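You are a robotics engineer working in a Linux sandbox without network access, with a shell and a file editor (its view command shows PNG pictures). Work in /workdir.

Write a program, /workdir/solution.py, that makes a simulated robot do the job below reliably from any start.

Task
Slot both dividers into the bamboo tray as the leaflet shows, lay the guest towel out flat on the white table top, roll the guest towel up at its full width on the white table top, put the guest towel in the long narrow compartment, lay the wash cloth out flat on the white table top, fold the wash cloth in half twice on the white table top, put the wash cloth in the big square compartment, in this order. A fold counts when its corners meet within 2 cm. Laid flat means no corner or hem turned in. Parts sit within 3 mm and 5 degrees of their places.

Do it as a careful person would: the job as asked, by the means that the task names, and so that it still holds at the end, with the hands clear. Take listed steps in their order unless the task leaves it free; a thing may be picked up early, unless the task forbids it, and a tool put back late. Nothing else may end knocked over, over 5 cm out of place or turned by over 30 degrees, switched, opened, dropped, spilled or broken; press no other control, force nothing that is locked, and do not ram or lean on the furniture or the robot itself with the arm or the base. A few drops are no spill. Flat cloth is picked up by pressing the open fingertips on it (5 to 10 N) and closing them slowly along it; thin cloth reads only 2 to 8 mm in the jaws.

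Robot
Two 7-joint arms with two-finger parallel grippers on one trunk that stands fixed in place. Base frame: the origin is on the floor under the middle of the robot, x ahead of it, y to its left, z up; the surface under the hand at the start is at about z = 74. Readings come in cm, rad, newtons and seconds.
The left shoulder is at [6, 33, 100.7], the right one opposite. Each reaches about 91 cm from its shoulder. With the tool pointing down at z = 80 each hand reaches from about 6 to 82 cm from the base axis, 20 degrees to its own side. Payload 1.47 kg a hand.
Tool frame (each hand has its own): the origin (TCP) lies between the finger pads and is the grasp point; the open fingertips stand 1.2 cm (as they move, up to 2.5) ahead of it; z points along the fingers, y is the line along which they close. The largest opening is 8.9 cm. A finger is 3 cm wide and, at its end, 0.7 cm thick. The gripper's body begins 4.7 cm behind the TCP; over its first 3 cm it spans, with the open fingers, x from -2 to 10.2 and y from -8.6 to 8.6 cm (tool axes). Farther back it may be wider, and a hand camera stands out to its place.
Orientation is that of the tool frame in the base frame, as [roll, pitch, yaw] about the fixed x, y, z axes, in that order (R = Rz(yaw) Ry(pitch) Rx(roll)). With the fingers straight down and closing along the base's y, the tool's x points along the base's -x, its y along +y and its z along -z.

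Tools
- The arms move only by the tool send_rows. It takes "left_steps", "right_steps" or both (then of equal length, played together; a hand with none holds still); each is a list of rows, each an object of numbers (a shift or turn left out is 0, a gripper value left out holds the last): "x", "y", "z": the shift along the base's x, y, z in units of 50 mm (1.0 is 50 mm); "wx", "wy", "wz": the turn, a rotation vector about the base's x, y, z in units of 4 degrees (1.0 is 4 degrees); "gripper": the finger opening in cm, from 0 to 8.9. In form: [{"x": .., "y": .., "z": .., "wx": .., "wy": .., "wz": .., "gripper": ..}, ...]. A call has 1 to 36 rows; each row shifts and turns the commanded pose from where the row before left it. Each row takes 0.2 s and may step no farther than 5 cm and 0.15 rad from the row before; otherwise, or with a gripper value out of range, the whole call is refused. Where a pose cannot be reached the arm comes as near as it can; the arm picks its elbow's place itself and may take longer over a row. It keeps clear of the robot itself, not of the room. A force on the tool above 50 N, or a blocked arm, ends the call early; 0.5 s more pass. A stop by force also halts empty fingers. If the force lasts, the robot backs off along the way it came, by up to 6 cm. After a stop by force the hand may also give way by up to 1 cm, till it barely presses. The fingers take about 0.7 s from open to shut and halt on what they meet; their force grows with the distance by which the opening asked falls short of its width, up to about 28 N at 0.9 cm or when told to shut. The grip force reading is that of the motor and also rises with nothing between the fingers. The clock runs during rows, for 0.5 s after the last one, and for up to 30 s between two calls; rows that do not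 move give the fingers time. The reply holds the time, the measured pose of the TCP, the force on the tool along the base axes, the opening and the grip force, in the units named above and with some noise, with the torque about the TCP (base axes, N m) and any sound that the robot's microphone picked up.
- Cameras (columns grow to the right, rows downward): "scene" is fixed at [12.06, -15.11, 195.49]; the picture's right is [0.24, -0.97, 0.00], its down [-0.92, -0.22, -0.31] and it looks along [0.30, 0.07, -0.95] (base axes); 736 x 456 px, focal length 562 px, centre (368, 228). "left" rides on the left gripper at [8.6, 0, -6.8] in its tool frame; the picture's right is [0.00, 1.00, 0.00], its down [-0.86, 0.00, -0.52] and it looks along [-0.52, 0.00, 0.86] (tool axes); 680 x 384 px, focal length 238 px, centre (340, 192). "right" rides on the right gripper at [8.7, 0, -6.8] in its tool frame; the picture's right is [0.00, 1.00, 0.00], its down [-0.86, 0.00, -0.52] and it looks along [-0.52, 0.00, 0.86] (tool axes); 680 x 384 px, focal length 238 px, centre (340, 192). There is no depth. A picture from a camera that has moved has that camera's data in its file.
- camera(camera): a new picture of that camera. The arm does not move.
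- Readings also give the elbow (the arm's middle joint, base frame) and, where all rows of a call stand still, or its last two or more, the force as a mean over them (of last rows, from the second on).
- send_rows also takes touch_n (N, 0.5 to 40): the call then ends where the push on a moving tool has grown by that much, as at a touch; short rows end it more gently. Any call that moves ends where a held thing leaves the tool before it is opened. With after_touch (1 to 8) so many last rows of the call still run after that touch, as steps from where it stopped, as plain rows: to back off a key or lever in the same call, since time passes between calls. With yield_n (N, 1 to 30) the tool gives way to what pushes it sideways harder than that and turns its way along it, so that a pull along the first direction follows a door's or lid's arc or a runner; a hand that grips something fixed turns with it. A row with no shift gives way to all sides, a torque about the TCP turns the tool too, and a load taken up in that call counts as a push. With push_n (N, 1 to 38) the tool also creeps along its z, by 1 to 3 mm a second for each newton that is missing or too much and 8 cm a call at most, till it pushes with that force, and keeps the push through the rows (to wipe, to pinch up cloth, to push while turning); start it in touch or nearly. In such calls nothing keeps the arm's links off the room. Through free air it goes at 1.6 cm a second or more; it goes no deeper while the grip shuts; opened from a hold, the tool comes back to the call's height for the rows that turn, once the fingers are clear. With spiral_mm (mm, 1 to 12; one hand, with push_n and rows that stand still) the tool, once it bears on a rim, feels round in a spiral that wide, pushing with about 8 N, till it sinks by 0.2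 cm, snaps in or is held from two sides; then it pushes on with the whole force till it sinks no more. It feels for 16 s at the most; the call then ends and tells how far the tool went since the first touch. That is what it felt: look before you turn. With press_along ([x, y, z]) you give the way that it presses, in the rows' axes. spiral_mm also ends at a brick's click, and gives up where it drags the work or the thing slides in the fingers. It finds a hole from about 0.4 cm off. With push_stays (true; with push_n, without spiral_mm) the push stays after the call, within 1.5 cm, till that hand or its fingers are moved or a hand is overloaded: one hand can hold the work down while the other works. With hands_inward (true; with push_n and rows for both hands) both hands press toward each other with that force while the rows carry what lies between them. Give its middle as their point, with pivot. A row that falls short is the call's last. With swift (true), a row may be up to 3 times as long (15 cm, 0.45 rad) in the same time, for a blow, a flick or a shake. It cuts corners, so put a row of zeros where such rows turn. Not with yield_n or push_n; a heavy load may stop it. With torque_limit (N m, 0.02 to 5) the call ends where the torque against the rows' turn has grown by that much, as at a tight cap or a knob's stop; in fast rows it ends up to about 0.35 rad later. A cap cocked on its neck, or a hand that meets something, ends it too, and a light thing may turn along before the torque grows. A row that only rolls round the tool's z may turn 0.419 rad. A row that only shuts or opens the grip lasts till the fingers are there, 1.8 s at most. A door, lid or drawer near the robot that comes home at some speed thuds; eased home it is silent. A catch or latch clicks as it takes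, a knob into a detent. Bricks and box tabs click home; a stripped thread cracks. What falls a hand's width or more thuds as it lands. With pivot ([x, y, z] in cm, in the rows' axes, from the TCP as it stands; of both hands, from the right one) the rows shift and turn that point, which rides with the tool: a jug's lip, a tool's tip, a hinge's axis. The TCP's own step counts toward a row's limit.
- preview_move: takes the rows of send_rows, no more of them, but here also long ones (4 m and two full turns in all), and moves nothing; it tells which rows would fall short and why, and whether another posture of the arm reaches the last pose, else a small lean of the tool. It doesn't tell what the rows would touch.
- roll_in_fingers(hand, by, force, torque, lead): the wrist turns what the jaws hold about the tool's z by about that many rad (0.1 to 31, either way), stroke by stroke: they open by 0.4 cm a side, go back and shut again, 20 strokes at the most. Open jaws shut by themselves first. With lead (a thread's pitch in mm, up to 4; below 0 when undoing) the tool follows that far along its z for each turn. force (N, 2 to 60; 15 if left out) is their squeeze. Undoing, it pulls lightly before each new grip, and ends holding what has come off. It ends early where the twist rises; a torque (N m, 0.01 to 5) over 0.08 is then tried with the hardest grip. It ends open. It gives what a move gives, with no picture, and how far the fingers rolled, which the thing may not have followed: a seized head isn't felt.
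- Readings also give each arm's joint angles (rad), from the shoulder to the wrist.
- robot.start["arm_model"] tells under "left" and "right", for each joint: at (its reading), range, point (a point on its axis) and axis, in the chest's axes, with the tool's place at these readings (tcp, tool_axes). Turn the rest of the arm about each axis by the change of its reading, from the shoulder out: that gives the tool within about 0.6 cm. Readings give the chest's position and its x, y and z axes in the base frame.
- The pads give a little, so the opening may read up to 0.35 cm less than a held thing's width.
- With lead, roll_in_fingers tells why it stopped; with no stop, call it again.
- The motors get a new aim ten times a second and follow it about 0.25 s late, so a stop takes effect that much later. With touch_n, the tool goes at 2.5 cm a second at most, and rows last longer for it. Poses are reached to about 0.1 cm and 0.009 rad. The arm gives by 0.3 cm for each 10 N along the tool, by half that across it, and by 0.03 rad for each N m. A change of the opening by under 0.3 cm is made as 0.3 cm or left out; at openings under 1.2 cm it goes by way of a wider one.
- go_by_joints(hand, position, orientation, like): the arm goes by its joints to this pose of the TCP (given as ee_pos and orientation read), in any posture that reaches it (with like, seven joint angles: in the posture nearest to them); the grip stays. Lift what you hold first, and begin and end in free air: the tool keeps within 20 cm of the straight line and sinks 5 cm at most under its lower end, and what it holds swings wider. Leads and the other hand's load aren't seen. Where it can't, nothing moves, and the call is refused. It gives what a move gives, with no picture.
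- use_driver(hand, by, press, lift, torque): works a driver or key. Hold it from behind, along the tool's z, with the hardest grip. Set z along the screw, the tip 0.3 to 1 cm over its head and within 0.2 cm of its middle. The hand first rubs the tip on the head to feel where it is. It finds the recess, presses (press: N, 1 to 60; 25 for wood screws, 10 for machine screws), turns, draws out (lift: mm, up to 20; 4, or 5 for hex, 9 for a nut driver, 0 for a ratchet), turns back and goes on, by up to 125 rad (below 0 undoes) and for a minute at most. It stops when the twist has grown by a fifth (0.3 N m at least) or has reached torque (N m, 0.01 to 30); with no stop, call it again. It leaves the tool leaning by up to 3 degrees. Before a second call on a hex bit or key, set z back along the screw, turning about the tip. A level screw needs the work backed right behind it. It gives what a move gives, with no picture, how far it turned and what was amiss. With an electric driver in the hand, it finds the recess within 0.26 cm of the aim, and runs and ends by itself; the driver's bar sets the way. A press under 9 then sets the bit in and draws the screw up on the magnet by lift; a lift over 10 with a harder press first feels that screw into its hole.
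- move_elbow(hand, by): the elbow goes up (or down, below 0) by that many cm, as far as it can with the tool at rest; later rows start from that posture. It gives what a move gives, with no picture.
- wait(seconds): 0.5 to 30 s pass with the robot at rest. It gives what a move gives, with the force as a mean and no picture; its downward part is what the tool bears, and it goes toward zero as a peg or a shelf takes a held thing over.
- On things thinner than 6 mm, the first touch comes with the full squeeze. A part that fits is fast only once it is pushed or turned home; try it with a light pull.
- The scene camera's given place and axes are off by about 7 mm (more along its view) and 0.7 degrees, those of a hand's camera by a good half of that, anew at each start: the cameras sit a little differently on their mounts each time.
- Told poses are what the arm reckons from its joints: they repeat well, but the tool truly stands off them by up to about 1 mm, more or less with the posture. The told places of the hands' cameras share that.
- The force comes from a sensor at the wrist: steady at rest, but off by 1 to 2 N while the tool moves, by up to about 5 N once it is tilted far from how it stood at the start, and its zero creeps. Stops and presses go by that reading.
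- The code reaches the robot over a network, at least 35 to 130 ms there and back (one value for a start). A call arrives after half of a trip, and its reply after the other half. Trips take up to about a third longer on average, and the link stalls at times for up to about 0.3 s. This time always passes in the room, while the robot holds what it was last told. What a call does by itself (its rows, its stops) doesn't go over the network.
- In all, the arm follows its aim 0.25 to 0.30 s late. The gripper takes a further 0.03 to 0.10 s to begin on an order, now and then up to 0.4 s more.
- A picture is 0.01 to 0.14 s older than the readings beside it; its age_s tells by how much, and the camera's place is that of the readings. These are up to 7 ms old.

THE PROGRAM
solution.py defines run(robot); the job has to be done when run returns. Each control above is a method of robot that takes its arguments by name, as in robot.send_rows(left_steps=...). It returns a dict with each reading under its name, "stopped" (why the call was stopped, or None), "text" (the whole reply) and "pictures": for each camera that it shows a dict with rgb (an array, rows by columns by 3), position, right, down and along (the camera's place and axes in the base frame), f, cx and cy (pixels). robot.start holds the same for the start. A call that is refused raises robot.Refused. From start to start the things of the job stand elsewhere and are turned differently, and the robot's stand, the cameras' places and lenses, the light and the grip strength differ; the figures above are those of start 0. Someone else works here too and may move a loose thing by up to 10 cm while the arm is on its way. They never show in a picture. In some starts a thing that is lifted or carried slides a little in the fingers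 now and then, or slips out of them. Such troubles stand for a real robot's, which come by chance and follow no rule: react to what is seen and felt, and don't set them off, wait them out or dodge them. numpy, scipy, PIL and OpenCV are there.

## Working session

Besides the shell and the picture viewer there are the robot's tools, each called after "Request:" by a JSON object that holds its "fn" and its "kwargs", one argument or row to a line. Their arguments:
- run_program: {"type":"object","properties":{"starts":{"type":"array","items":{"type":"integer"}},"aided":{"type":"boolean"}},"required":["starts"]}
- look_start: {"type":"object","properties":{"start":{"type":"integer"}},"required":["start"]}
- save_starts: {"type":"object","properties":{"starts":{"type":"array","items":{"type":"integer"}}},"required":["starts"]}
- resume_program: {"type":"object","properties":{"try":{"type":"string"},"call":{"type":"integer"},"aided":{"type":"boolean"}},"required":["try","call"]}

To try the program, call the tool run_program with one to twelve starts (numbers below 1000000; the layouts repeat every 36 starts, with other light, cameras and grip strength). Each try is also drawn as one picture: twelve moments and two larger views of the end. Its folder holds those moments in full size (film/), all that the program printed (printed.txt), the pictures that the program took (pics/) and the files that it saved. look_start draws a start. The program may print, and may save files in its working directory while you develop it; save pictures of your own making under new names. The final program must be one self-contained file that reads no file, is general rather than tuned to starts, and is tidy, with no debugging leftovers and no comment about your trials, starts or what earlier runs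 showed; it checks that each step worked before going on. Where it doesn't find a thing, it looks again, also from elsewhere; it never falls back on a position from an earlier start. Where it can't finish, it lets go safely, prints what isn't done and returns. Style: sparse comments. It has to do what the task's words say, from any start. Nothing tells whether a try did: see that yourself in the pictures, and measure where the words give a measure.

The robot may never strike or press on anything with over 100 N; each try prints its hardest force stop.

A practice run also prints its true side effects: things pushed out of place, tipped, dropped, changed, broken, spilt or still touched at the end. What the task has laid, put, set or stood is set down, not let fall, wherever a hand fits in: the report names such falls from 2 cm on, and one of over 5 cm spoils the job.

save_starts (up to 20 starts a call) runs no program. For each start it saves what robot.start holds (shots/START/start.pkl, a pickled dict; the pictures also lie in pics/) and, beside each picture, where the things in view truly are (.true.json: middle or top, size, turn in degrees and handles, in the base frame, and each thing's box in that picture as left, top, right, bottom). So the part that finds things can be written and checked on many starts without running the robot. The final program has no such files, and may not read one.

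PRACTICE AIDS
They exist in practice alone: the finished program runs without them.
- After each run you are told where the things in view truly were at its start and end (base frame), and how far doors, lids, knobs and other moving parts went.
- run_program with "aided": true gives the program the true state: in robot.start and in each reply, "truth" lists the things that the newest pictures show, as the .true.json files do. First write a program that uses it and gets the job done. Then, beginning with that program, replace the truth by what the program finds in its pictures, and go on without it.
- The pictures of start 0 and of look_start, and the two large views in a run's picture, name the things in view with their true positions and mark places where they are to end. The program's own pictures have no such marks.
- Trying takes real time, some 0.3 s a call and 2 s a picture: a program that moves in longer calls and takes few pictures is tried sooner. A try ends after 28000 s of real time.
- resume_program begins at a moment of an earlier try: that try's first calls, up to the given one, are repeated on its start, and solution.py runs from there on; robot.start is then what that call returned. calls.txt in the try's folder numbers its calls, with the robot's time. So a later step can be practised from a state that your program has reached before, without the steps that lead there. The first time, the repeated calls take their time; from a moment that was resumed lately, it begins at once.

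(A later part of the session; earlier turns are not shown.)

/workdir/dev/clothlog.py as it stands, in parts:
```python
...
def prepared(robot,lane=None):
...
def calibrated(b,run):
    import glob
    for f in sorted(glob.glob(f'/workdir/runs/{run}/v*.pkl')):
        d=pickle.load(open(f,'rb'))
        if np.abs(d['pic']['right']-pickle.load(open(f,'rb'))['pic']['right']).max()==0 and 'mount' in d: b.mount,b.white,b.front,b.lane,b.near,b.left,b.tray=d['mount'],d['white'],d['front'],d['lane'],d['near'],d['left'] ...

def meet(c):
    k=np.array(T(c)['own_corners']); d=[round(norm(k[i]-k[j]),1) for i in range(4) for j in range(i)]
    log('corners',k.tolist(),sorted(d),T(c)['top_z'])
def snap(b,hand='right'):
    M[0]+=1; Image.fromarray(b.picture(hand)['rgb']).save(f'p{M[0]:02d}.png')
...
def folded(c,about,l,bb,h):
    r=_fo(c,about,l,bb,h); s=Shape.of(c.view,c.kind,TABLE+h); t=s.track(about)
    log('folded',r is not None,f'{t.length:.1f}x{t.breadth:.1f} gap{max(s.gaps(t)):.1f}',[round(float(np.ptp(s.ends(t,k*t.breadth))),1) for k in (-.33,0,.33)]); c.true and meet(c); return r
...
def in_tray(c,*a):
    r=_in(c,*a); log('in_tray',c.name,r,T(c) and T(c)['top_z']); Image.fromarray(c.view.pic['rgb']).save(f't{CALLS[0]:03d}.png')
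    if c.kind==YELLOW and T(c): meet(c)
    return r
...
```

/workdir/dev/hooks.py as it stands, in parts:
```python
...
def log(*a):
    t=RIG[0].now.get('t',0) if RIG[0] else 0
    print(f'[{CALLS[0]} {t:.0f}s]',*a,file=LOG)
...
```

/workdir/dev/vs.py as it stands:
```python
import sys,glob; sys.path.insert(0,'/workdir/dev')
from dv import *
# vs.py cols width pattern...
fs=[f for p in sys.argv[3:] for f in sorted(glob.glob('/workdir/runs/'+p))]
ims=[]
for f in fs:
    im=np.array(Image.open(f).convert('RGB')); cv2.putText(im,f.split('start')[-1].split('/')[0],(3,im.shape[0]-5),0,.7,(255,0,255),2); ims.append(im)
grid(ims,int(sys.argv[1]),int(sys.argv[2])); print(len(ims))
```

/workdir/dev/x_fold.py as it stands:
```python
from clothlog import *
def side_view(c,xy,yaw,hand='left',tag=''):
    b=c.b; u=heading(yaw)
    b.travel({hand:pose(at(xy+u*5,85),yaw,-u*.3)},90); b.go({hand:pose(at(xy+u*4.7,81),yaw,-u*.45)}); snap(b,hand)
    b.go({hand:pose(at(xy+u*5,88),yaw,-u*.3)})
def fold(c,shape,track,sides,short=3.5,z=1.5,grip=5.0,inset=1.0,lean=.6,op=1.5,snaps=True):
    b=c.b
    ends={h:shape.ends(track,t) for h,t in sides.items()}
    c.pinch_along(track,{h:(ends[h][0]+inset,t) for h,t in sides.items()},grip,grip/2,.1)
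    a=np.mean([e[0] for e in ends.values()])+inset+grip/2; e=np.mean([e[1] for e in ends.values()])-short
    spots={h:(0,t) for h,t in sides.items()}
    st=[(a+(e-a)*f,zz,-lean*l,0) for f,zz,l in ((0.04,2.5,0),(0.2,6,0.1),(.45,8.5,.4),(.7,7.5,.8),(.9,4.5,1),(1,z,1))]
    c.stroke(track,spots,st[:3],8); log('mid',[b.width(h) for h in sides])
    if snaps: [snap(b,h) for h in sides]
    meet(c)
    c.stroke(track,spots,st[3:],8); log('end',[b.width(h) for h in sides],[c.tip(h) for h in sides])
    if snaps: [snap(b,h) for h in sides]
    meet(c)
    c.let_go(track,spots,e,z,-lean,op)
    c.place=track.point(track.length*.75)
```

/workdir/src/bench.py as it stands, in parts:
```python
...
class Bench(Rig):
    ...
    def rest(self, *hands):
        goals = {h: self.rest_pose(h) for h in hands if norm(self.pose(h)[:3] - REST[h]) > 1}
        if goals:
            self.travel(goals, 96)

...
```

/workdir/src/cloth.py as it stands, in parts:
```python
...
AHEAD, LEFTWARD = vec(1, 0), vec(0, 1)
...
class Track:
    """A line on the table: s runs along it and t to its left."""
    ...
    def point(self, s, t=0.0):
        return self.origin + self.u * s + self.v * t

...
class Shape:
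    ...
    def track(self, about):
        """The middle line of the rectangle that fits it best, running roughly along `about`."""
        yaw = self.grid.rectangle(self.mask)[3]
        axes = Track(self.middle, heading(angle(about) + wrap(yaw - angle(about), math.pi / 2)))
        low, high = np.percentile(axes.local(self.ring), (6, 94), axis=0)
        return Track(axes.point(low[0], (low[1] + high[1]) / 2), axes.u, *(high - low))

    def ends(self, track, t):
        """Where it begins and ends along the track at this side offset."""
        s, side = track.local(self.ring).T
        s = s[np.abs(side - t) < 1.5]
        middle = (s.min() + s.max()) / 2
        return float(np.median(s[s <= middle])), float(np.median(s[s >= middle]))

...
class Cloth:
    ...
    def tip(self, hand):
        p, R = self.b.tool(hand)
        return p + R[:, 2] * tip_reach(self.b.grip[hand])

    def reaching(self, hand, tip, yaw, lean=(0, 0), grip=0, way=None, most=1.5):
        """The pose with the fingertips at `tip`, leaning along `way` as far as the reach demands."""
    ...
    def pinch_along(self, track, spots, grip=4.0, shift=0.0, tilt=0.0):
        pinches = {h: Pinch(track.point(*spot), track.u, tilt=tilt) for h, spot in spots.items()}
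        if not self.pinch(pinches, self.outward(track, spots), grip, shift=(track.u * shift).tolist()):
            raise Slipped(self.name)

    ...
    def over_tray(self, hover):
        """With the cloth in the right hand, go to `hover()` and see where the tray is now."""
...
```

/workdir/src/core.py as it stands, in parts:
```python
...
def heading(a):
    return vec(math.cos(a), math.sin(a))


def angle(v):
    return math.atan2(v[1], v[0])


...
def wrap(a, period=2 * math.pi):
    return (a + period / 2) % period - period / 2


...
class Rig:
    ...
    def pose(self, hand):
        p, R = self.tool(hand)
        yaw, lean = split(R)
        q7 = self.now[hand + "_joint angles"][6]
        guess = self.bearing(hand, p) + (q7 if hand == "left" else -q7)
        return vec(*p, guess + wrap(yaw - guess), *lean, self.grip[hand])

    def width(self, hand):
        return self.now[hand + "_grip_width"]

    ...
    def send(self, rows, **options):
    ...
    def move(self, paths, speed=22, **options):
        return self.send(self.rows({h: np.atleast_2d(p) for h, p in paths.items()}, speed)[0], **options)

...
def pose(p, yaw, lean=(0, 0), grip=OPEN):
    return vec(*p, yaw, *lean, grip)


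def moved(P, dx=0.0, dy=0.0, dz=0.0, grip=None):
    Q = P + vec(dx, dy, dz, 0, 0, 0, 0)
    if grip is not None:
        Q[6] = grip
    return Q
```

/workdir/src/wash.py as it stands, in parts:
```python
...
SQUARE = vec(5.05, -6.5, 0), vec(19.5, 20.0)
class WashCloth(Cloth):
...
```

Request:
{"fn": "resume_program", "kwargs": {
  "try": "041_start0",
  "call": 376,
  "aided": true
}}

```text
start 0: the program ran to its end; ended at 892 s after 38 calls; force stops 0; side effects: none; picture: runs/049_start0/film.png
truly, at the start (base frame, cm): bamboo tray middle [51.0, -46.8, 76.2], turned 173.0 degrees; long divider middle [62.0, -7.1, 76.9], turned -108.0 degrees; short divider middle [57.7, -5.6, 76.9], turned -108.0 degrees; guest towel middle [42.9, 31.3, 76.1], its own corners [[31.7, 27.8, 74.5], [45.3, 20.8, 76.9], [54.7, 21.0, 74.8], [34.2, 34.5, 78.6]], 29% lying open; white table top top [64.0, -5.0, 74.0], turned -90.0 degrees; long narrow compartment top [61.0, -47.9, 74.6], turned 173.0 degrees; wash cloth middle [69.7, 21.9, 76.0], its own corners [[74.3, 9.0, 74.3], [72.3, 23.0, 74.3], [72.8, 32.5, 74.3], [59.4, 19.0, 74.8]], 32% lying open; big square compartment top [46.8, -39.7, 74.6], turned 173.0 degrees; divider rack middle [59.8, -7.1, 74.9], turned -108.0 degrees; leaflet middle [84.8, -44.9, 87.3], turned -91.0 degrees
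truly, at the end (base frame, cm): bamboo tray middle [51.1, -46.6, 76.2], turned 174.0 degrees; long divider middle [55.8, -47.1, 77.1], turned -96.0 degrees; short divider middle [45.8, -49.8, 77.1], turned 173.0 degrees; guest towel middle [61.2, -48.1, 76.8], its own corners [[60.2, -34.4, 77.3], [55.4, -59.4, 78.4], [59.1, -61.7, 75.8], [63.9, -36.2, 76.0]], 18% lying open; white table top top [64.0, -5.0, 74.0], turned -90.0 degrees; long narrow compartment top [61.1, -47.7, 74.6], turned 174.0 degrees; wash cloth middle [41.4, 10.5, 75.3], its own corners [[34.9, 3.7, 74.3], [34.9, 4.9, 76.4], [36.1, 3.8, 75.6], [35.3, 3.2, 75.0]], 27% lying open; big square compartment top [46.9, -39.5, 74.6], turned 174.0 degrees; divider rack middle [59.8, -7.1, 74.9], turned -108.0 degrees
```

```bash
cd /workdir; cat runs/049_start0/log.txt | cut -c1-220; python3 dev/vs.py 3 600 '049_start0/p*.png' '049_start0/v*.png'
```

```text
[4 818s] look 1 w a0.98 0.98 o[34.5 17.3] 3d 27.4x27.6 gap0.9 74.9
[4 818s] corners [[35.1, 4.6, 74.3], [33.8, 31.2, 74.6], [60.6, 33.0, 74.3], [62.2, 5.3, 74.3]] [26.6, 26.9, 27.1, 27.7, 38.2, 38.4] 74.9
[8 833s] pinch [('l', 0.52, 0.09), ('r', 0.48, 0.09)]
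[9 836s] mid [0.36, 0.44]
[11 836s] corners [[35.2, 4.3, 74.3], [33.7, 31.4, 74.6], [48.2, 31.8, 81.7], [50.3, 4.8, 82.0]] [16.1, 17.0, 27.1, 27.1, 31.3, 32.2] 83.3
[12 840s] end [0.36, 0.44] [array([37.42, 27.96, 75.59]), array([38.63,  6.94, 75.52])]
[14 840s] corners [[34.9, 4.3, 74.3], [33.4, 31.4, 74.6], [37.6, 31.1, 75.4], [39.5, 4.1, 75.8]] [4.3, 4.8, 27.0, 27.1, 27.1, 28.0] 76.8
[24 860s] look 2 w a0.51 0.52 o[34.3 17.3] 3d 13.8x28.1 gap0.6 75.8
[24 860s] folded True 13.7x27.8 gap0.6 [13.4, 13.4, 13.6]
[24 860s] corners [[34.8, 4.3, 74.3], [33.4, 31.4, 74.4], [34.2, 30.6, 75.0], [35.3, 3.9, 75.7]] [1.3, 1.5, 26.3, 26.7, 27.1, 27.6] 75.8
[28 874s] pinch [('l', 1.08, 0.1)]
[29 877s] mid [0.72]
[30 877s] corners [[34.8, 4.2, 74.3], [35.3, 22.0, 83.3], [35.4, 16.5, 84.8], [35.4, 3.8, 75.7]] [1.6, 5.7, 15.6, 16.2, 19.7, 20.0] 84.9
[31 880s] end [0.72] [array([41.78,  7.3 , 75.99])]
[32 880s] corners [[34.9, 3.6, 74.3], [36.7, 7.9, 80.0], [36.4, 4.2, 77.4], [35.5, 3.1, 75.6]] [1.5, 2.3, 3.5, 4.5, 6.6, 7.4] 80.0
[38 892s] look 3 w a0.27 0.27 o[34.3 10.2] 2d 14.3x14.2 gap0.8 78.4
[38 892s] folded True 14.0x14.0 gap0.8 [13.5, 13.8, 14.0]
[38 892s] corners [[34.9, 3.7, 74.3], [34.9, 4.9, 76.4], [36.1, 3.8, 75.6], [35.3, 3.2, 75.0]] [0.9, 1.2, 1.8, 1.8, 2.2, 2.4] 78.4
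9
```

View /workdir/dev/a.png

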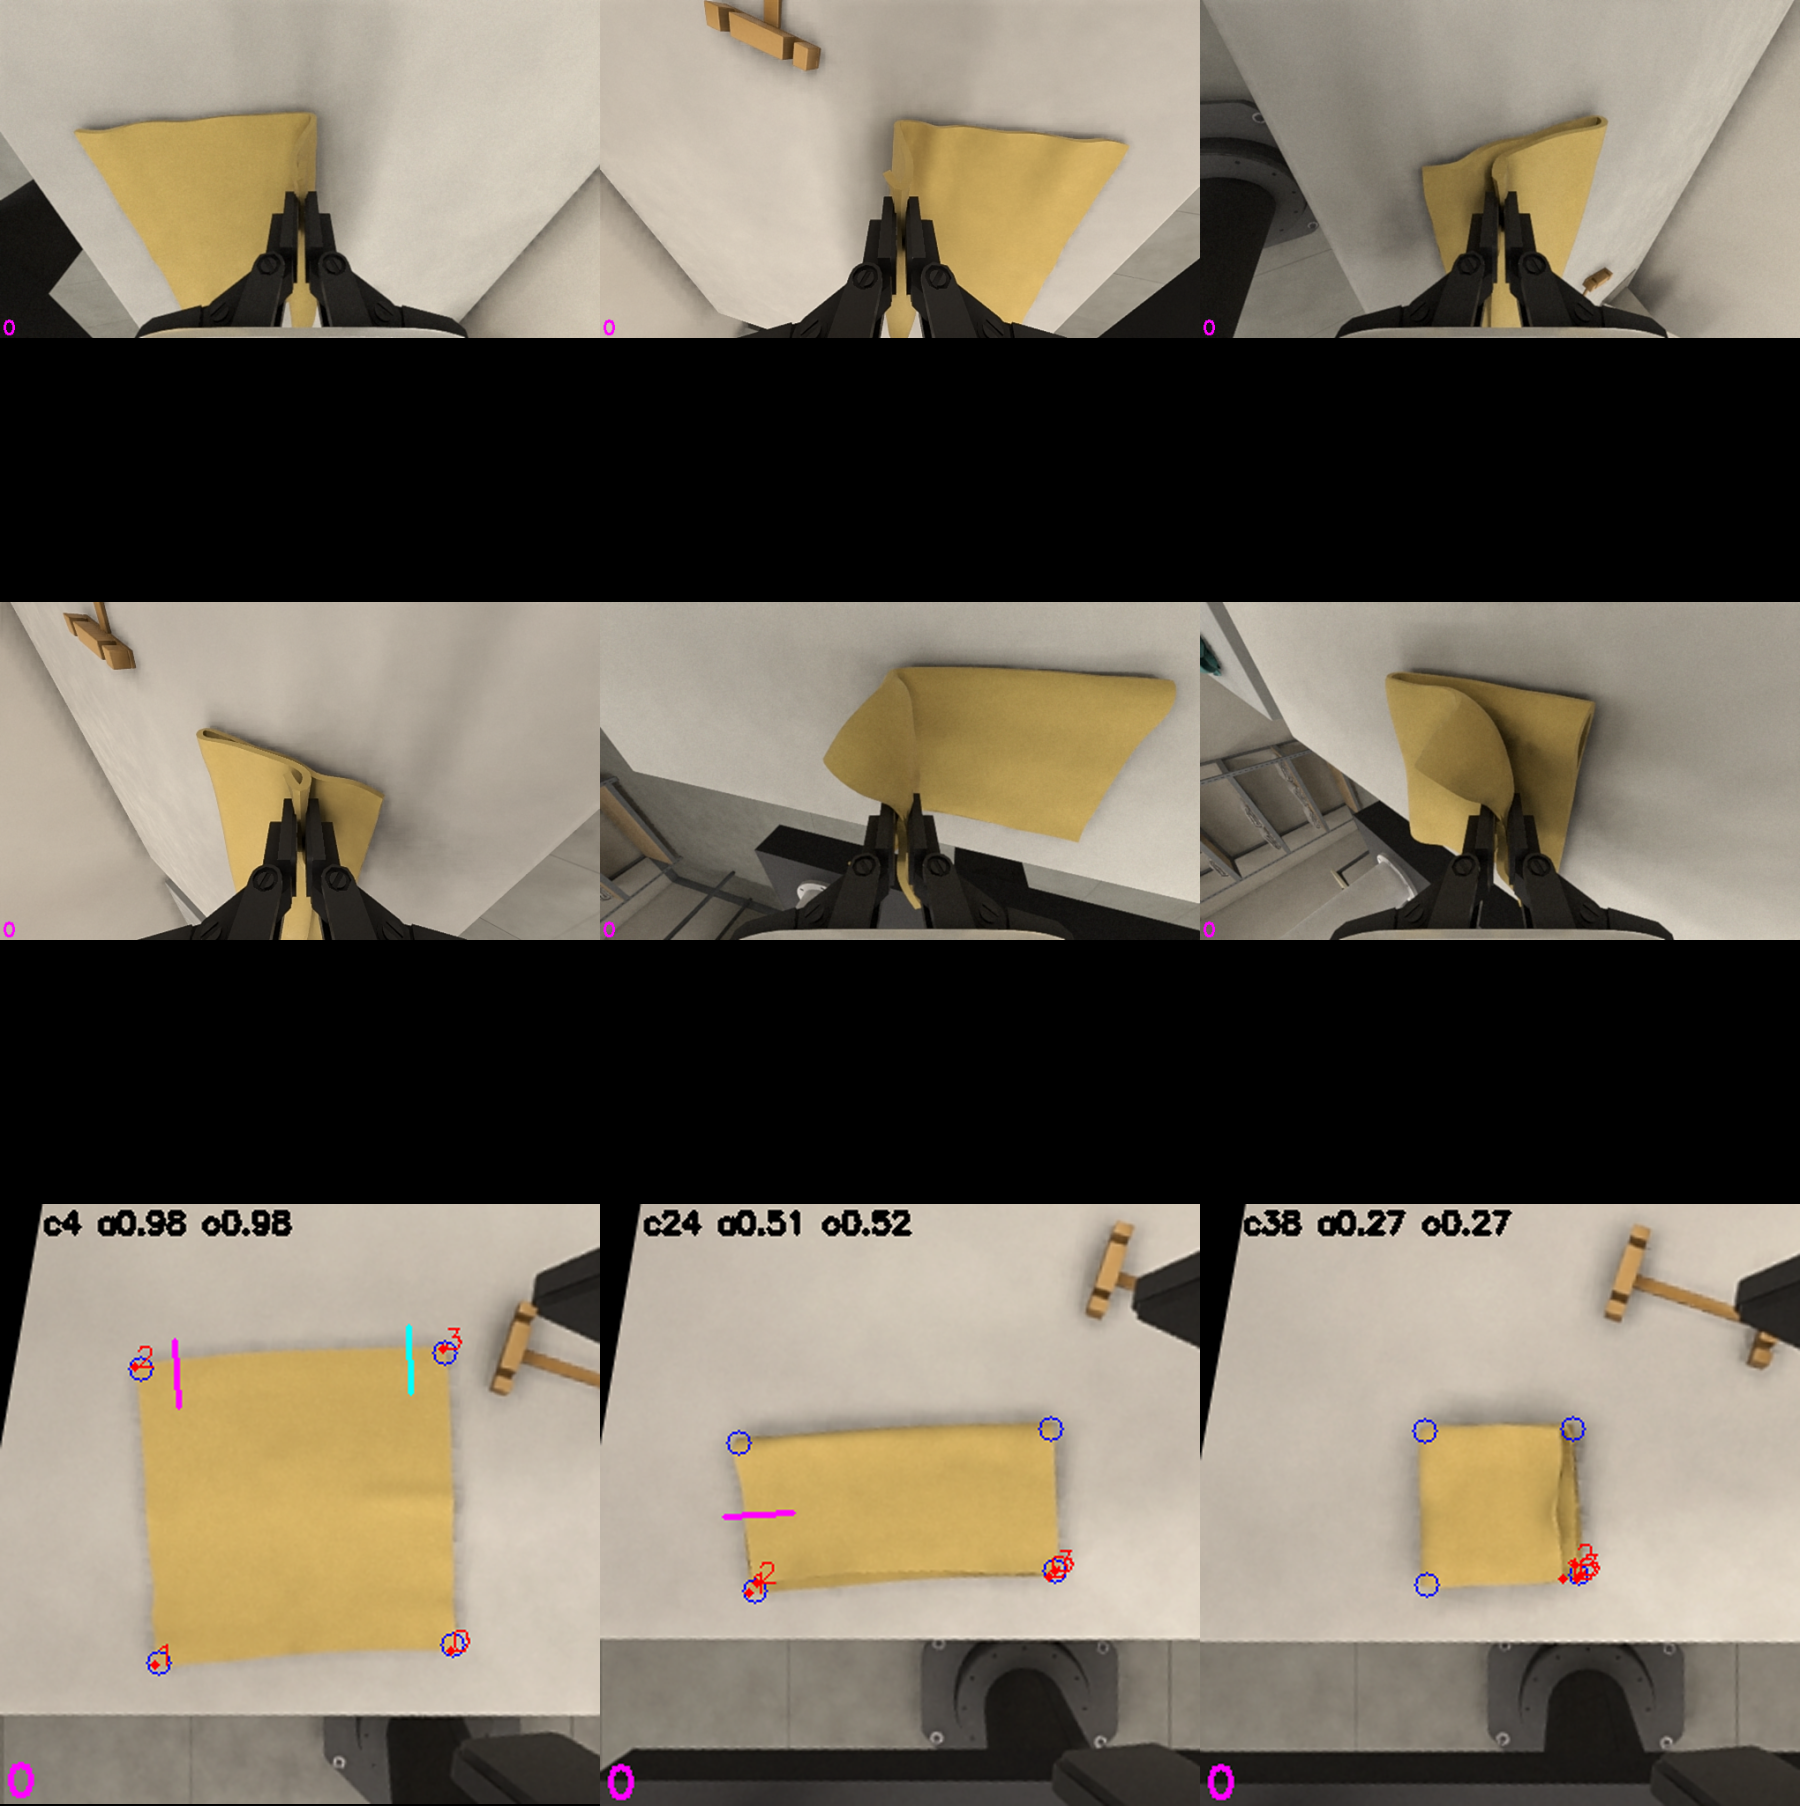

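```bash
cd /workdir; sed -i 's/def meet(c):/def meet(c):\n    if not T(c): return log("corners unseen")/; s/d=\[round(norm(k\[i\]-k\[j\]),1)/d=[round(norm((k[i]-k[j])[:2]),1)/' dev/clothlog.py
cat > solution.py <<'EOF'
import sys; sys.path[:0]=['/workdir/dev']
from x_fold import *
def run(robot):
    b=prepared(robot,4.6); calibrated(b,'033_start0')
    c=WashCloth(b); c.place=vec(41,10)
    shape=c.folded(LEFTWARD,14,13.7,1.3) or c.shape
    tr=shape.track(LEFTWARD); b.rest('left')
    side_view(c,tr.point(7,-7),0.0,'right')
    c.pinch_along(tr,{'right':(tr.length/2,0)},8.5); snap(b); meet(c)
    yaw=c.yaws['right']
    for z in (3,10,19):
        b.go({"right": c.reaching("right", at(c.tip("right"), TABLE + z), yaw)}, 8); snap(b); meet(c); log(b.width('right'))
    def over(z,g=0):
        goal=b.tray.point(SQUARE[0])
        return c.reaching('right',at(goal,FLOOR+z),b.yaw('right',goal,b.tray.yaw,math.pi/2),grip=g)
    c.over_tray(lambda: over(18))
    b.go({'right':[over(18),over(6)]},10); snap(b); meet(c)
    b.go({'right':[over(3)]},5); snap(b); meet(c)
    b.move({'right':over(0)},touch_n=3); snap(b); meet(c); log(c.tip('right'))
    b.send({'right':[{'gripper':float(g)} for g in np.linspace(1.5,8.5,9)]+[{}]},push_n=3); snap(b); meet(c)
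    b.go({'right':moved(b.pose('right'),dz=8)},8)
    c.in_tray(*SQUARE,1.3); snap(b)
EOF
```

```text
(no output)
```

Request:
{"fn": "resume_program", "kwargs": {
  "try": "049_start0",
  "call": 414,
  "aided": true
}}

```text
start 0: the program ran to its end; ended at 937 s after 34 calls; force stops 0; side effects: none; picture: runs/050_start0/film.png
truly, at the start (base frame, cm): bamboo tray middle [51.0, -46.8, 76.2], turned 173.0 degrees; long divider middle [62.0, -7.1, 76.9], turned -108.0 degrees; short divider middle [57.7, -5.6, 76.9], turned -108.0 degrees; guest towel middle [42.9, 31.3, 76.1], its own corners [[31.7, 27.8, 74.5], [45.3, 20.8, 76.9], [54.7, 21.0, 74.8], [34.2, 34.5, 78.6]], 29% lying open; white table top top [64.0, -5.0, 74.0], turned -90.0 degrees; long narrow compartment top [61.0, -47.9, 74.6], turned 173.0 degrees; wash cloth middle [69.7, 21.9, 76.0], its own corners [[74.3, 9.0, 74.3], [72.3, 23.0, 74.3], [72.8, 32.5, 74.3], [59.4, 19.0, 74.8]], 32% lying open; big square compartment top [46.8, -39.7, 74.6], turned 173.0 degrees; divider rack middle [59.8, -7.1, 74.9], turned -108.0 degrees; leaflet middle [84.8, -44.9, 87.3], turned -91.0 degrees
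truly, at the end (base frame, cm): bamboo tray middle [51.1, -46.6, 76.2], turned 174.0 degrees; long divider middle [55.8, -47.1, 77.1], turned -96.0 degrees; short divider middle [45.8, -49.8, 77.1], turned 173.0 degrees; guest towel middle [61.2, -48.1, 76.8], its own corners [[60.2, -34.4, 77.3], [55.4, -59.4, 78.4], [59.1, -61.7, 75.8], [63.9, -36.2, 76.0]], 18% lying open; white table top top [64.0, -5.0, 74.0], turned -90.0 degrees; long narrow compartment top [61.1, -47.7, 74.6], turned 174.0 degrees; wash cloth middle [46.7, -40.3, 76.3], its own corners [[40.4, -42.3, 74.9], [38.9, -43.7, 77.0], [40.2, -45.4, 76.1], [40.0, -46.4, 75.1]], 24% lying open; big square compartment top [46.9, -39.5, 74.6], turned 174.0 degrees
```

```bash
cd /workdir; cat runs/050_start0/log.txt | cut -c1-220; python3 dev/vs.py 4 480 '050_start0/p*.png'
```

```text
[4 895s] look 1 w a0.27 0.27 o[34.4 10.2] 2d 14.3x14.2 gap0.7 78.4
[4 895s] folded True 13.9x14.0 gap0.7 [13.5, 13.8, 14.1]
[4 895s] corners [[34.9, 3.7, 74.3], [34.9, 4.9, 76.4], [36.1, 3.8, 75.6], [35.3, 3.2, 75.0]] [0.6, 1.0, 1.2, 1.2, 1.6, 1.7] 78.4
[6 900s] STOP {} out of reach (array([53.1 , 10.59, 81.88]), array([-0.7, -0.1, -0.4]))
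[11 913s] pinch [('r', 2.08, 0.0)]
[12 913s] corners [[36.4, 5.0, 74.3], [36.2, 5.5, 76.2], [37.6, 5.3, 75.5], [37.0, 4.7, 74.9]] [0.5, 0.7, 0.8, 1.1, 1.2, 1.4] 80.2
[14 914s] corners [[36.3, 5.0, 74.3], [35.6, 5.8, 76.3], [37.6, 5.1, 75.4], [36.9, 4.7, 74.8]] [0.7, 0.8, 1.1, 1.3, 1.7, 2.1] 81.2
[14 914s] 1.96
[16 916s] corners [[36.1, 8.1, 77.7], [35.6, 5.7, 83.5], [36.8, 6.2, 81.0], [36.5, 7.0, 78.6]] [0.9, 1.2, 1.3, 1.6, 2.0, 2.5] 88.4
[16 916s] 1.96
[18 918s] corners [[36.1, 8.3, 86.7], [35.6, 5.7, 92.5], [36.8, 6.2, 90.1], [36.6, 7.0, 87.6]] [0.8, 1.3, 1.4, 1.6, 2.2, 2.6] 97.5
[18 918s] 1.96
[23 925s] corners [[41.2, -40.9, 74.9], [40.2, -43.3, 80.1], [41.4, -42.9, 77.6], [41.5, -42.7, 75.3]] [0.2, 1.3, 1.4, 1.8, 2.0, 2.6] 85.0
[25 926s] corners [[40.7, -41.2, 74.9], [40.2, -43.3, 77.3], [41.5, -43.8, 75.8], [41.8, -45.0, 74.9]] [1.2, 1.4, 2.2, 2.3, 2.7, 4.0] 82.0
[27 928s] corners [[40.9, -41.2, 74.9], [40.5, -43.5, 76.9], [41.9, -44.1, 75.8], [41.9, -45.2, 74.9]] [1.1, 1.5, 2.2, 2.3, 3.1, 4.1] 81.2
[27 928s] [ 46.84 -39.65  76.84]
[29 932s] corners [[40.5, -42.3, 74.9], [39.0, -43.7, 77.1], [40.3, -45.4, 76.2], [40.0, -46.5, 75.1]] [1.1, 2.1, 2.1, 3.0, 3.1, 4.2] 79.8
[33 937s] in_tray wash cloth [15.32 13.59] 79.8
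[33 937s] corners [[40.4, -42.3, 74.9], [38.9, -43.7, 77.0], [40.2, -45.4, 76.1], [40.0, -46.4, 75.1]] [1.0, 2.1, 2.1, 2.9, 3.1, 4.1] 79.8
10
```

View /workdir/dev/a.png

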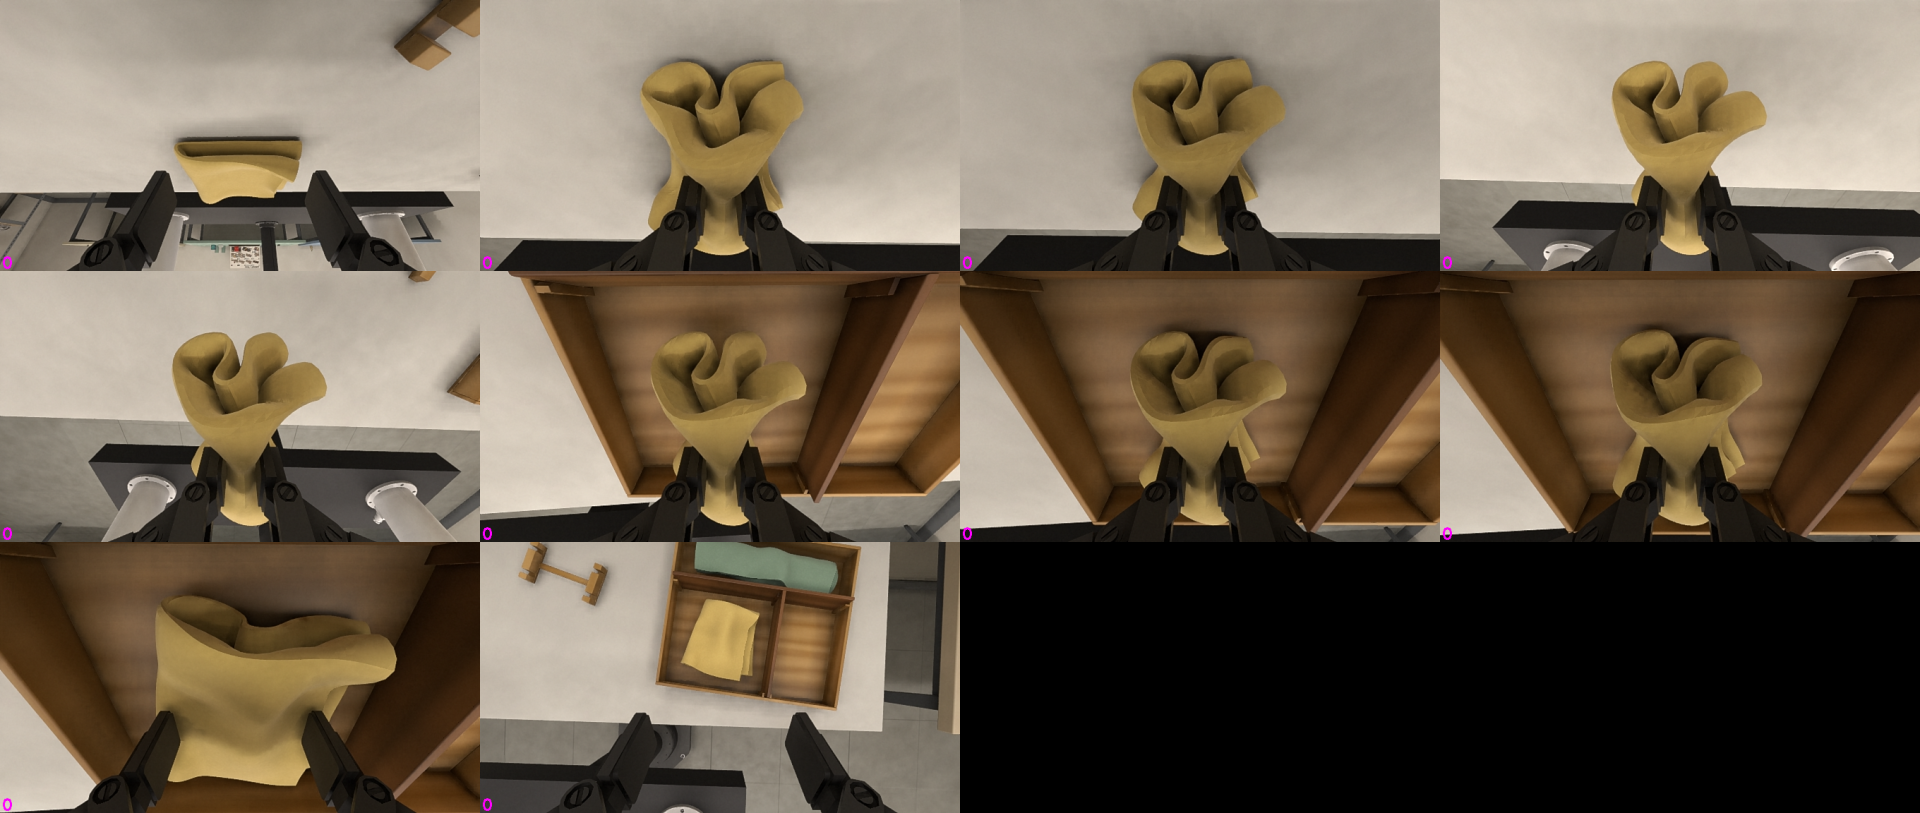

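```bash
cd /workdir; cat >> dev/x_fold.py <<'EOF'
def transfer(c,shape,about,t=0,grip=6.0,bite=4.5,tilt=.2,lean=0.0):
    b=c.b; tr=shape.track(about); tr=Track(tr.point(shape.ends(tr,t)[0]),tr.u)
    c.pinch_along(tr,{'right':(bite-grip/2,t)},grip,grip/2,tilt); snap(b); meet(c)
    yaw=c.yaws['right']
    for z in (3,9,18):
        b.go({"right": c.reaching("right", at(c.tip("right")[:2]+tr.u*(z==9)*4, TABLE + z), yaw)}, 8); snap(b); meet(c); log(b.width('right'))
    def way():
        u=heading(angle(tr.u)+wrap(b.tray.yaw-angle(tr.u),math.pi/2))
        return Track(b.tray.point(SQUARE[0])[:2],u)
    def over(s,z,l=0,g=0):
        return c.reaching('right',at(way().point(s,t),FLOOR+z),yaw+wrap(angle(way().u)-angle(tr.u)),way().u*l,g)
    c.over_tray(lambda: over(8,18))
    b.go({'right':[over(8,18),over(8,13),over(6,10.5)]},8); snap(b); meet(c)
    b.go({'right':[over(1,6.5,lean/2),over(-2,3.5,lean),over(-3.5,1.6,lean)]},7); snap(b); meet(c)
    b.go({'right':[over(-3.5,1.6,lean,2.5),over(-3.5,1.6,lean,2.5),over(-4,4,lean,3.5),over(-4,9,0,3.5)]},6); snap(b); meet(c)
    c.in_tray(*SQUARE,1.3); snap(b)
EOF
cat > solution.py <<'EOF'
import sys; sys.path[:0]=['/workdir/dev']
from x_fold import *
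def run(robot):
    b=prepared(robot,4.6); calibrated(b,'033_start0')
    c=WashCloth(b); c.place=vec(41,10)
    shape=c.folded(LEFTWARD,14,13.7,1.3) or c.shape
    b.rest('left')
    transfer(c,shape,-LEFTWARD)
EOF
```

```text
(no output)
```

Request:
{"fn": "resume_program", "kwargs": {
  "try": "049_start0",
  "call": 414,
  "aided": true
}}

```text
start 0: the program ran to its end; ended at 930 s after 27 calls; force stops 0; side effects: none; picture: runs/051_start0/film.png
truly, at the start (base frame, cm): bamboo tray middle [51.0, -46.8, 76.2], turned 173.0 degrees; long divider middle [62.0, -7.1, 76.9], turned -108.0 degrees; short divider middle [57.7, -5.6, 76.9], turned -108.0 degrees; guest towel middle [42.9, 31.3, 76.1], its own corners [[31.7, 27.8, 74.5], [45.3, 20.8, 76.9], [54.7, 21.0, 74.8], [34.2, 34.5, 78.6]], 29% lying open; white table top top [64.0, -5.0, 74.0], turned -90.0 degrees; long narrow compartment top [61.0, -47.9, 74.6], turned 173.0 degrees; wash cloth middle [69.7, 21.9, 76.0], its own corners [[74.3, 9.0, 74.3], [72.3, 23.0, 74.3], [72.8, 32.5, 74.3], [59.4, 19.0, 74.8]], 32% lying open; big square compartment top [46.8, -39.7, 74.6], turned 173.0 degrees; divider rack middle [59.8, -7.1, 74.9], turned -108.0 degrees; leaflet middle [84.8, -44.9, 87.3], turned -91.0 degrees
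truly, at the end (base frame, cm): bamboo tray middle [51.1, -46.6, 76.2], turned 174.0 degrees; long divider middle [55.8, -47.1, 77.1], turned -96.0 degrees; short divider middle [45.8, -49.8, 77.1], turned 173.0 degrees; guest towel middle [61.2, -48.1, 76.8], its own corners [[60.2, -34.4, 77.3], [55.4, -59.4, 78.4], [59.1, -61.7, 75.8], [63.9, -36.2, 76.0]], 18% lying open; white table top top [64.0, -5.0, 74.0], turned -90.0 degrees; long narrow compartment top [61.1, -47.7, 74.6], turned 174.0 degrees; wash cloth middle [46.6, -40.5, 76.0], its own corners [[38.7, -45.2, 74.9], [38.8, -44.4, 76.9], [40.4, -46.8, 76.1], [40.4, -47.6, 75.5]], 28% lying open; big square compartment top [46.9, -39.5, 74.6], turned 174.0 degrees
```

```bash
cd /workdir; sed -i 's/-LEFTWARD)/LEFTWARD,t=2)/' solution.py
```

```text
(no output)
```

Request:
{"fn": "resume_program", "kwargs": {
  "try": "049_start0",
  "call": 414,
  "aided": true
}}

```text
start 0: the program ran to its end; ended at 927 s after 27 calls; force stops 0; side effects: none; picture: runs/052_start0/film.png
truly, at the start (base frame, cm): bamboo tray middle [51.0, -46.8, 76.2], turned 173.0 degrees; long divider middle [62.0, -7.1, 76.9], turned -108.0 degrees; short divider middle [57.7, -5.6, 76.9], turned -108.0 degrees; guest towel middle [42.9, 31.3, 76.1], its own corners [[31.7, 27.8, 74.5], [45.3, 20.8, 76.9], [54.7, 21.0, 74.8], [34.2, 34.5, 78.6]], 29% lying open; white table top top [64.0, -5.0, 74.0], turned -90.0 degrees; long narrow compartment top [61.0, -47.9, 74.6], turned 173.0 degrees; wash cloth middle [69.7, 21.9, 76.0], its own corners [[74.3, 9.0, 74.3], [72.3, 23.0, 74.3], [72.8, 32.5, 74.3], [59.4, 19.0, 74.8]], 32% lying open; big square compartment top [46.8, -39.7,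 74.6], turned 173.0 degrees; divider rack middle [59.8, -7.1, 74.9], turned -108.0 degrees; leaflet middle [84.8, -44.9, 87.3], turned -91.0 degrees
truly, at the end (base frame, cm): bamboo tray middle [51.1, -46.6, 76.2], turned 174.0 degrees; long divider middle [55.8, -47.1, 77.1], turned -96.0 degrees; short divider middle [45.8, -49.8, 77.1], turned 173.0 degrees; guest towel middle [61.2, -48.1, 76.8], its own corners [[60.2, -34.4, 77.3], [55.4, -59.4, 78.4], [59.1, -61.7, 75.8], [63.9, -36.2, 76.0]], 18% lying open; white table top top [64.0, -5.0, 74.0], turned -90.0 degrees; long narrow compartment top [61.1, -47.7, 74.6], turned 174.0 degrees; wash cloth middle [46.6, -38.6, 75.9], its own corners [[39.5, -44.4, 74.9], [39.5, -43.1, 77.0], [40.5, -45.1, 76.2], [39.8, -45.1, 75.6]], 27% lying open; big square compartment top [46.9, -39.5, 74.6], turned 174.0 degrees
```

```bash
cd /workdir; cat runs/05[12]_start0/log.txt | cut -c1-220; python3 dev/vs.py 4 480 '05[12]_start0/p*.png'
```

```text
[4 895s] look 1 w a0.27 0.27 o[34.4 10.2] 2d 14.3x14.2 gap0.9 78.4
[4 895s] folded True 14.0x14.0 gap0.9 [13.6, 13.8, 14.0]
[4 895s] corners [[34.9, 3.7, 74.3], [34.9, 4.9, 76.4], [36.1, 3.8, 75.6], [35.3, 3.2, 75.0]] [0.6, 1.0, 1.2, 1.2, 1.6, 1.7] 78.4
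[7 906s] pinch [('r', 1.76, 0.2)]
[8 906s] corners [[34.3, 3.4, 74.3], [34.4, 4.6, 76.3], [35.6, 3.4, 75.5], [34.8, 2.8, 75.0]] [0.8, 1.0, 1.2, 1.3, 1.7, 1.8] 78.1
[10 908s] corners [[34.7, 2.7, 74.3], [35.2, 4.0, 76.4], [36.1, 2.8, 75.6], [35.2, 2.2, 75.2]] [0.7, 1.1, 1.4, 1.4, 1.5, 1.8] 79.2
[10 908s] 1.08
[12 910s] corners [[34.7, 2.8, 74.3], [35.0, 3.4, 76.5], [36.0, 2.7, 75.4], [35.2, 2.2, 74.9]] [0.7, 0.8, 0.9, 1.2, 1.2, 1.3] 85.7
[12 910s] 1.08
[14 912s] corners [[35.2, 11.7, 79.5], [34.6, 6.2, 84.3], [36.3, 7.6, 81.5], [36.1, 8.3, 78.9]] [0.7, 2.2, 2.6, 3.5, 4.2, 5.5] 94.9
[14 912s] 1.08
[19 920s] corners [[39.1, -44.0, 74.9], [38.9, -47.8, 78.3], [40.7, -48.4, 76.4], [40.5, -46.8, 75.1]] [1.6, 1.9, 1.9, 3.1, 3.8, 4.7] 88.0
[21 923s] corners [[38.9, -44.2, 74.9], [39.2, -43.5, 76.9], [40.6, -45.9, 76.1], [40.5, -46.6, 75.5]] [0.7, 0.8, 2.4, 2.8, 2.9, 3.4] 79.3
[23 926s] corners [[38.7, -45.2, 74.9], [38.8, -44.4, 76.9], [40.4, -46.8, 76.1], [40.4, -47.6, 75.5]] [0.8, 0.8, 2.3, 2.9, 2.9, 3.6] 78.9
[26 930s] in_tray wash cloth [14.76 15.1 ] 78.9
[26 930s] corners [[38.7, -45.2, 74.9], [38.8, -44.4, 76.9], [40.4, -46.8, 76.1], [40.4, -47.6, 75.5]] [0.8, 0.8, 2.3, 2.9, 2.9, 3.6] 78.9
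[4 895s] look 1 w a0.27 0.27 o[34.4 10.2] 2d 14.3x14.2 gap0.9 78.4
[4 895s] folded True 14.0x13.9 gap0.8 [13.6, 13.7, 14.1]
[4 895s] corners [[34.9, 3.7, 74.3], [34.9, 4.9, 76.4], [36.1, 3.8, 75.6], [35.3, 3.2, 75.0]] [0.6, 1.0, 1.2, 1.2, 1.6, 1.7] 78.4
[7 905s] pinch [('r', 0.96, 0.2)]
[8 905s] corners [[36.4, 5.0, 74.5], [36.0, 7.8, 78.4], [36.9, 7.2, 77.6], [36.1, 6.4, 76.2]] [1.1, 1.1, 1.4, 1.4, 2.3, 2.8] 79.2
[10 906s] corners [[35.1, 5.2, 76.6], [35.2, 8.4, 78.9], [36.1, 7.7, 78.8], [35.7, 6.4, 77.8]] [1.1, 1.3, 1.4, 2.1, 2.7, 3.2] 79.4
[10 906s] 0.88
[12 909s] corners [[35.0, 9.4, 83.1], [35.2, 12.7, 85.3], [36.0, 11.7, 85.3], [35.6, 10.4, 84.3]] [1.2, 1.3, 1.4, 2.3, 2.5, 3.3] 85.5
[12 909s] 0.88
[14 911s] corners [[35.2, 9.0, 92.3], [35.2, 12.8, 94.3], [36.0, 11.7, 94.2], [35.6, 10.4, 93.3]] [1.4, 1.4, 1.5, 2.4, 2.8, 3.8] 94.4
[14 911s] 0.88
[19 918s] corners [[41.0, -35.3, 85.3], [41.5, -32.0, 87.4], [42.2, -33.0, 87.3], [41.6, -34.3, 86.3]] [1.2, 1.2, 1.4, 2.3, 2.6, 3.3] 87.5
[21 921s] corners [[39.8, -44.5, 76.2], [40.3, -41.7, 78.7], [41.1, -42.4, 78.6], [40.5, -43.7, 77.6]] [1.1, 1.1, 1.4, 2.0, 2.5, 2.8] 79.7
[23 924s] corners [[39.5, -44.4, 74.9], [39.5, -43.1, 77.0], [40.5, -45.1, 76.2], [39.8, -45.1, 75.6]] [0.7, 0.8, 1.2, 1.3, 2.0, 2.2] 79.1
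[26 927s] in_tray wash cloth [14.61 14.49] 79.1
[26 927s] corners [[39.5, -44.4, 74.9], [39.5, -43.1, 77.0], [40.5, -45.1, 76.2], [39.8, -45.1, 75.6]] [0.7, 0.8, 1.2, 1.3, 2.0, 2.2] 79.1
16
```

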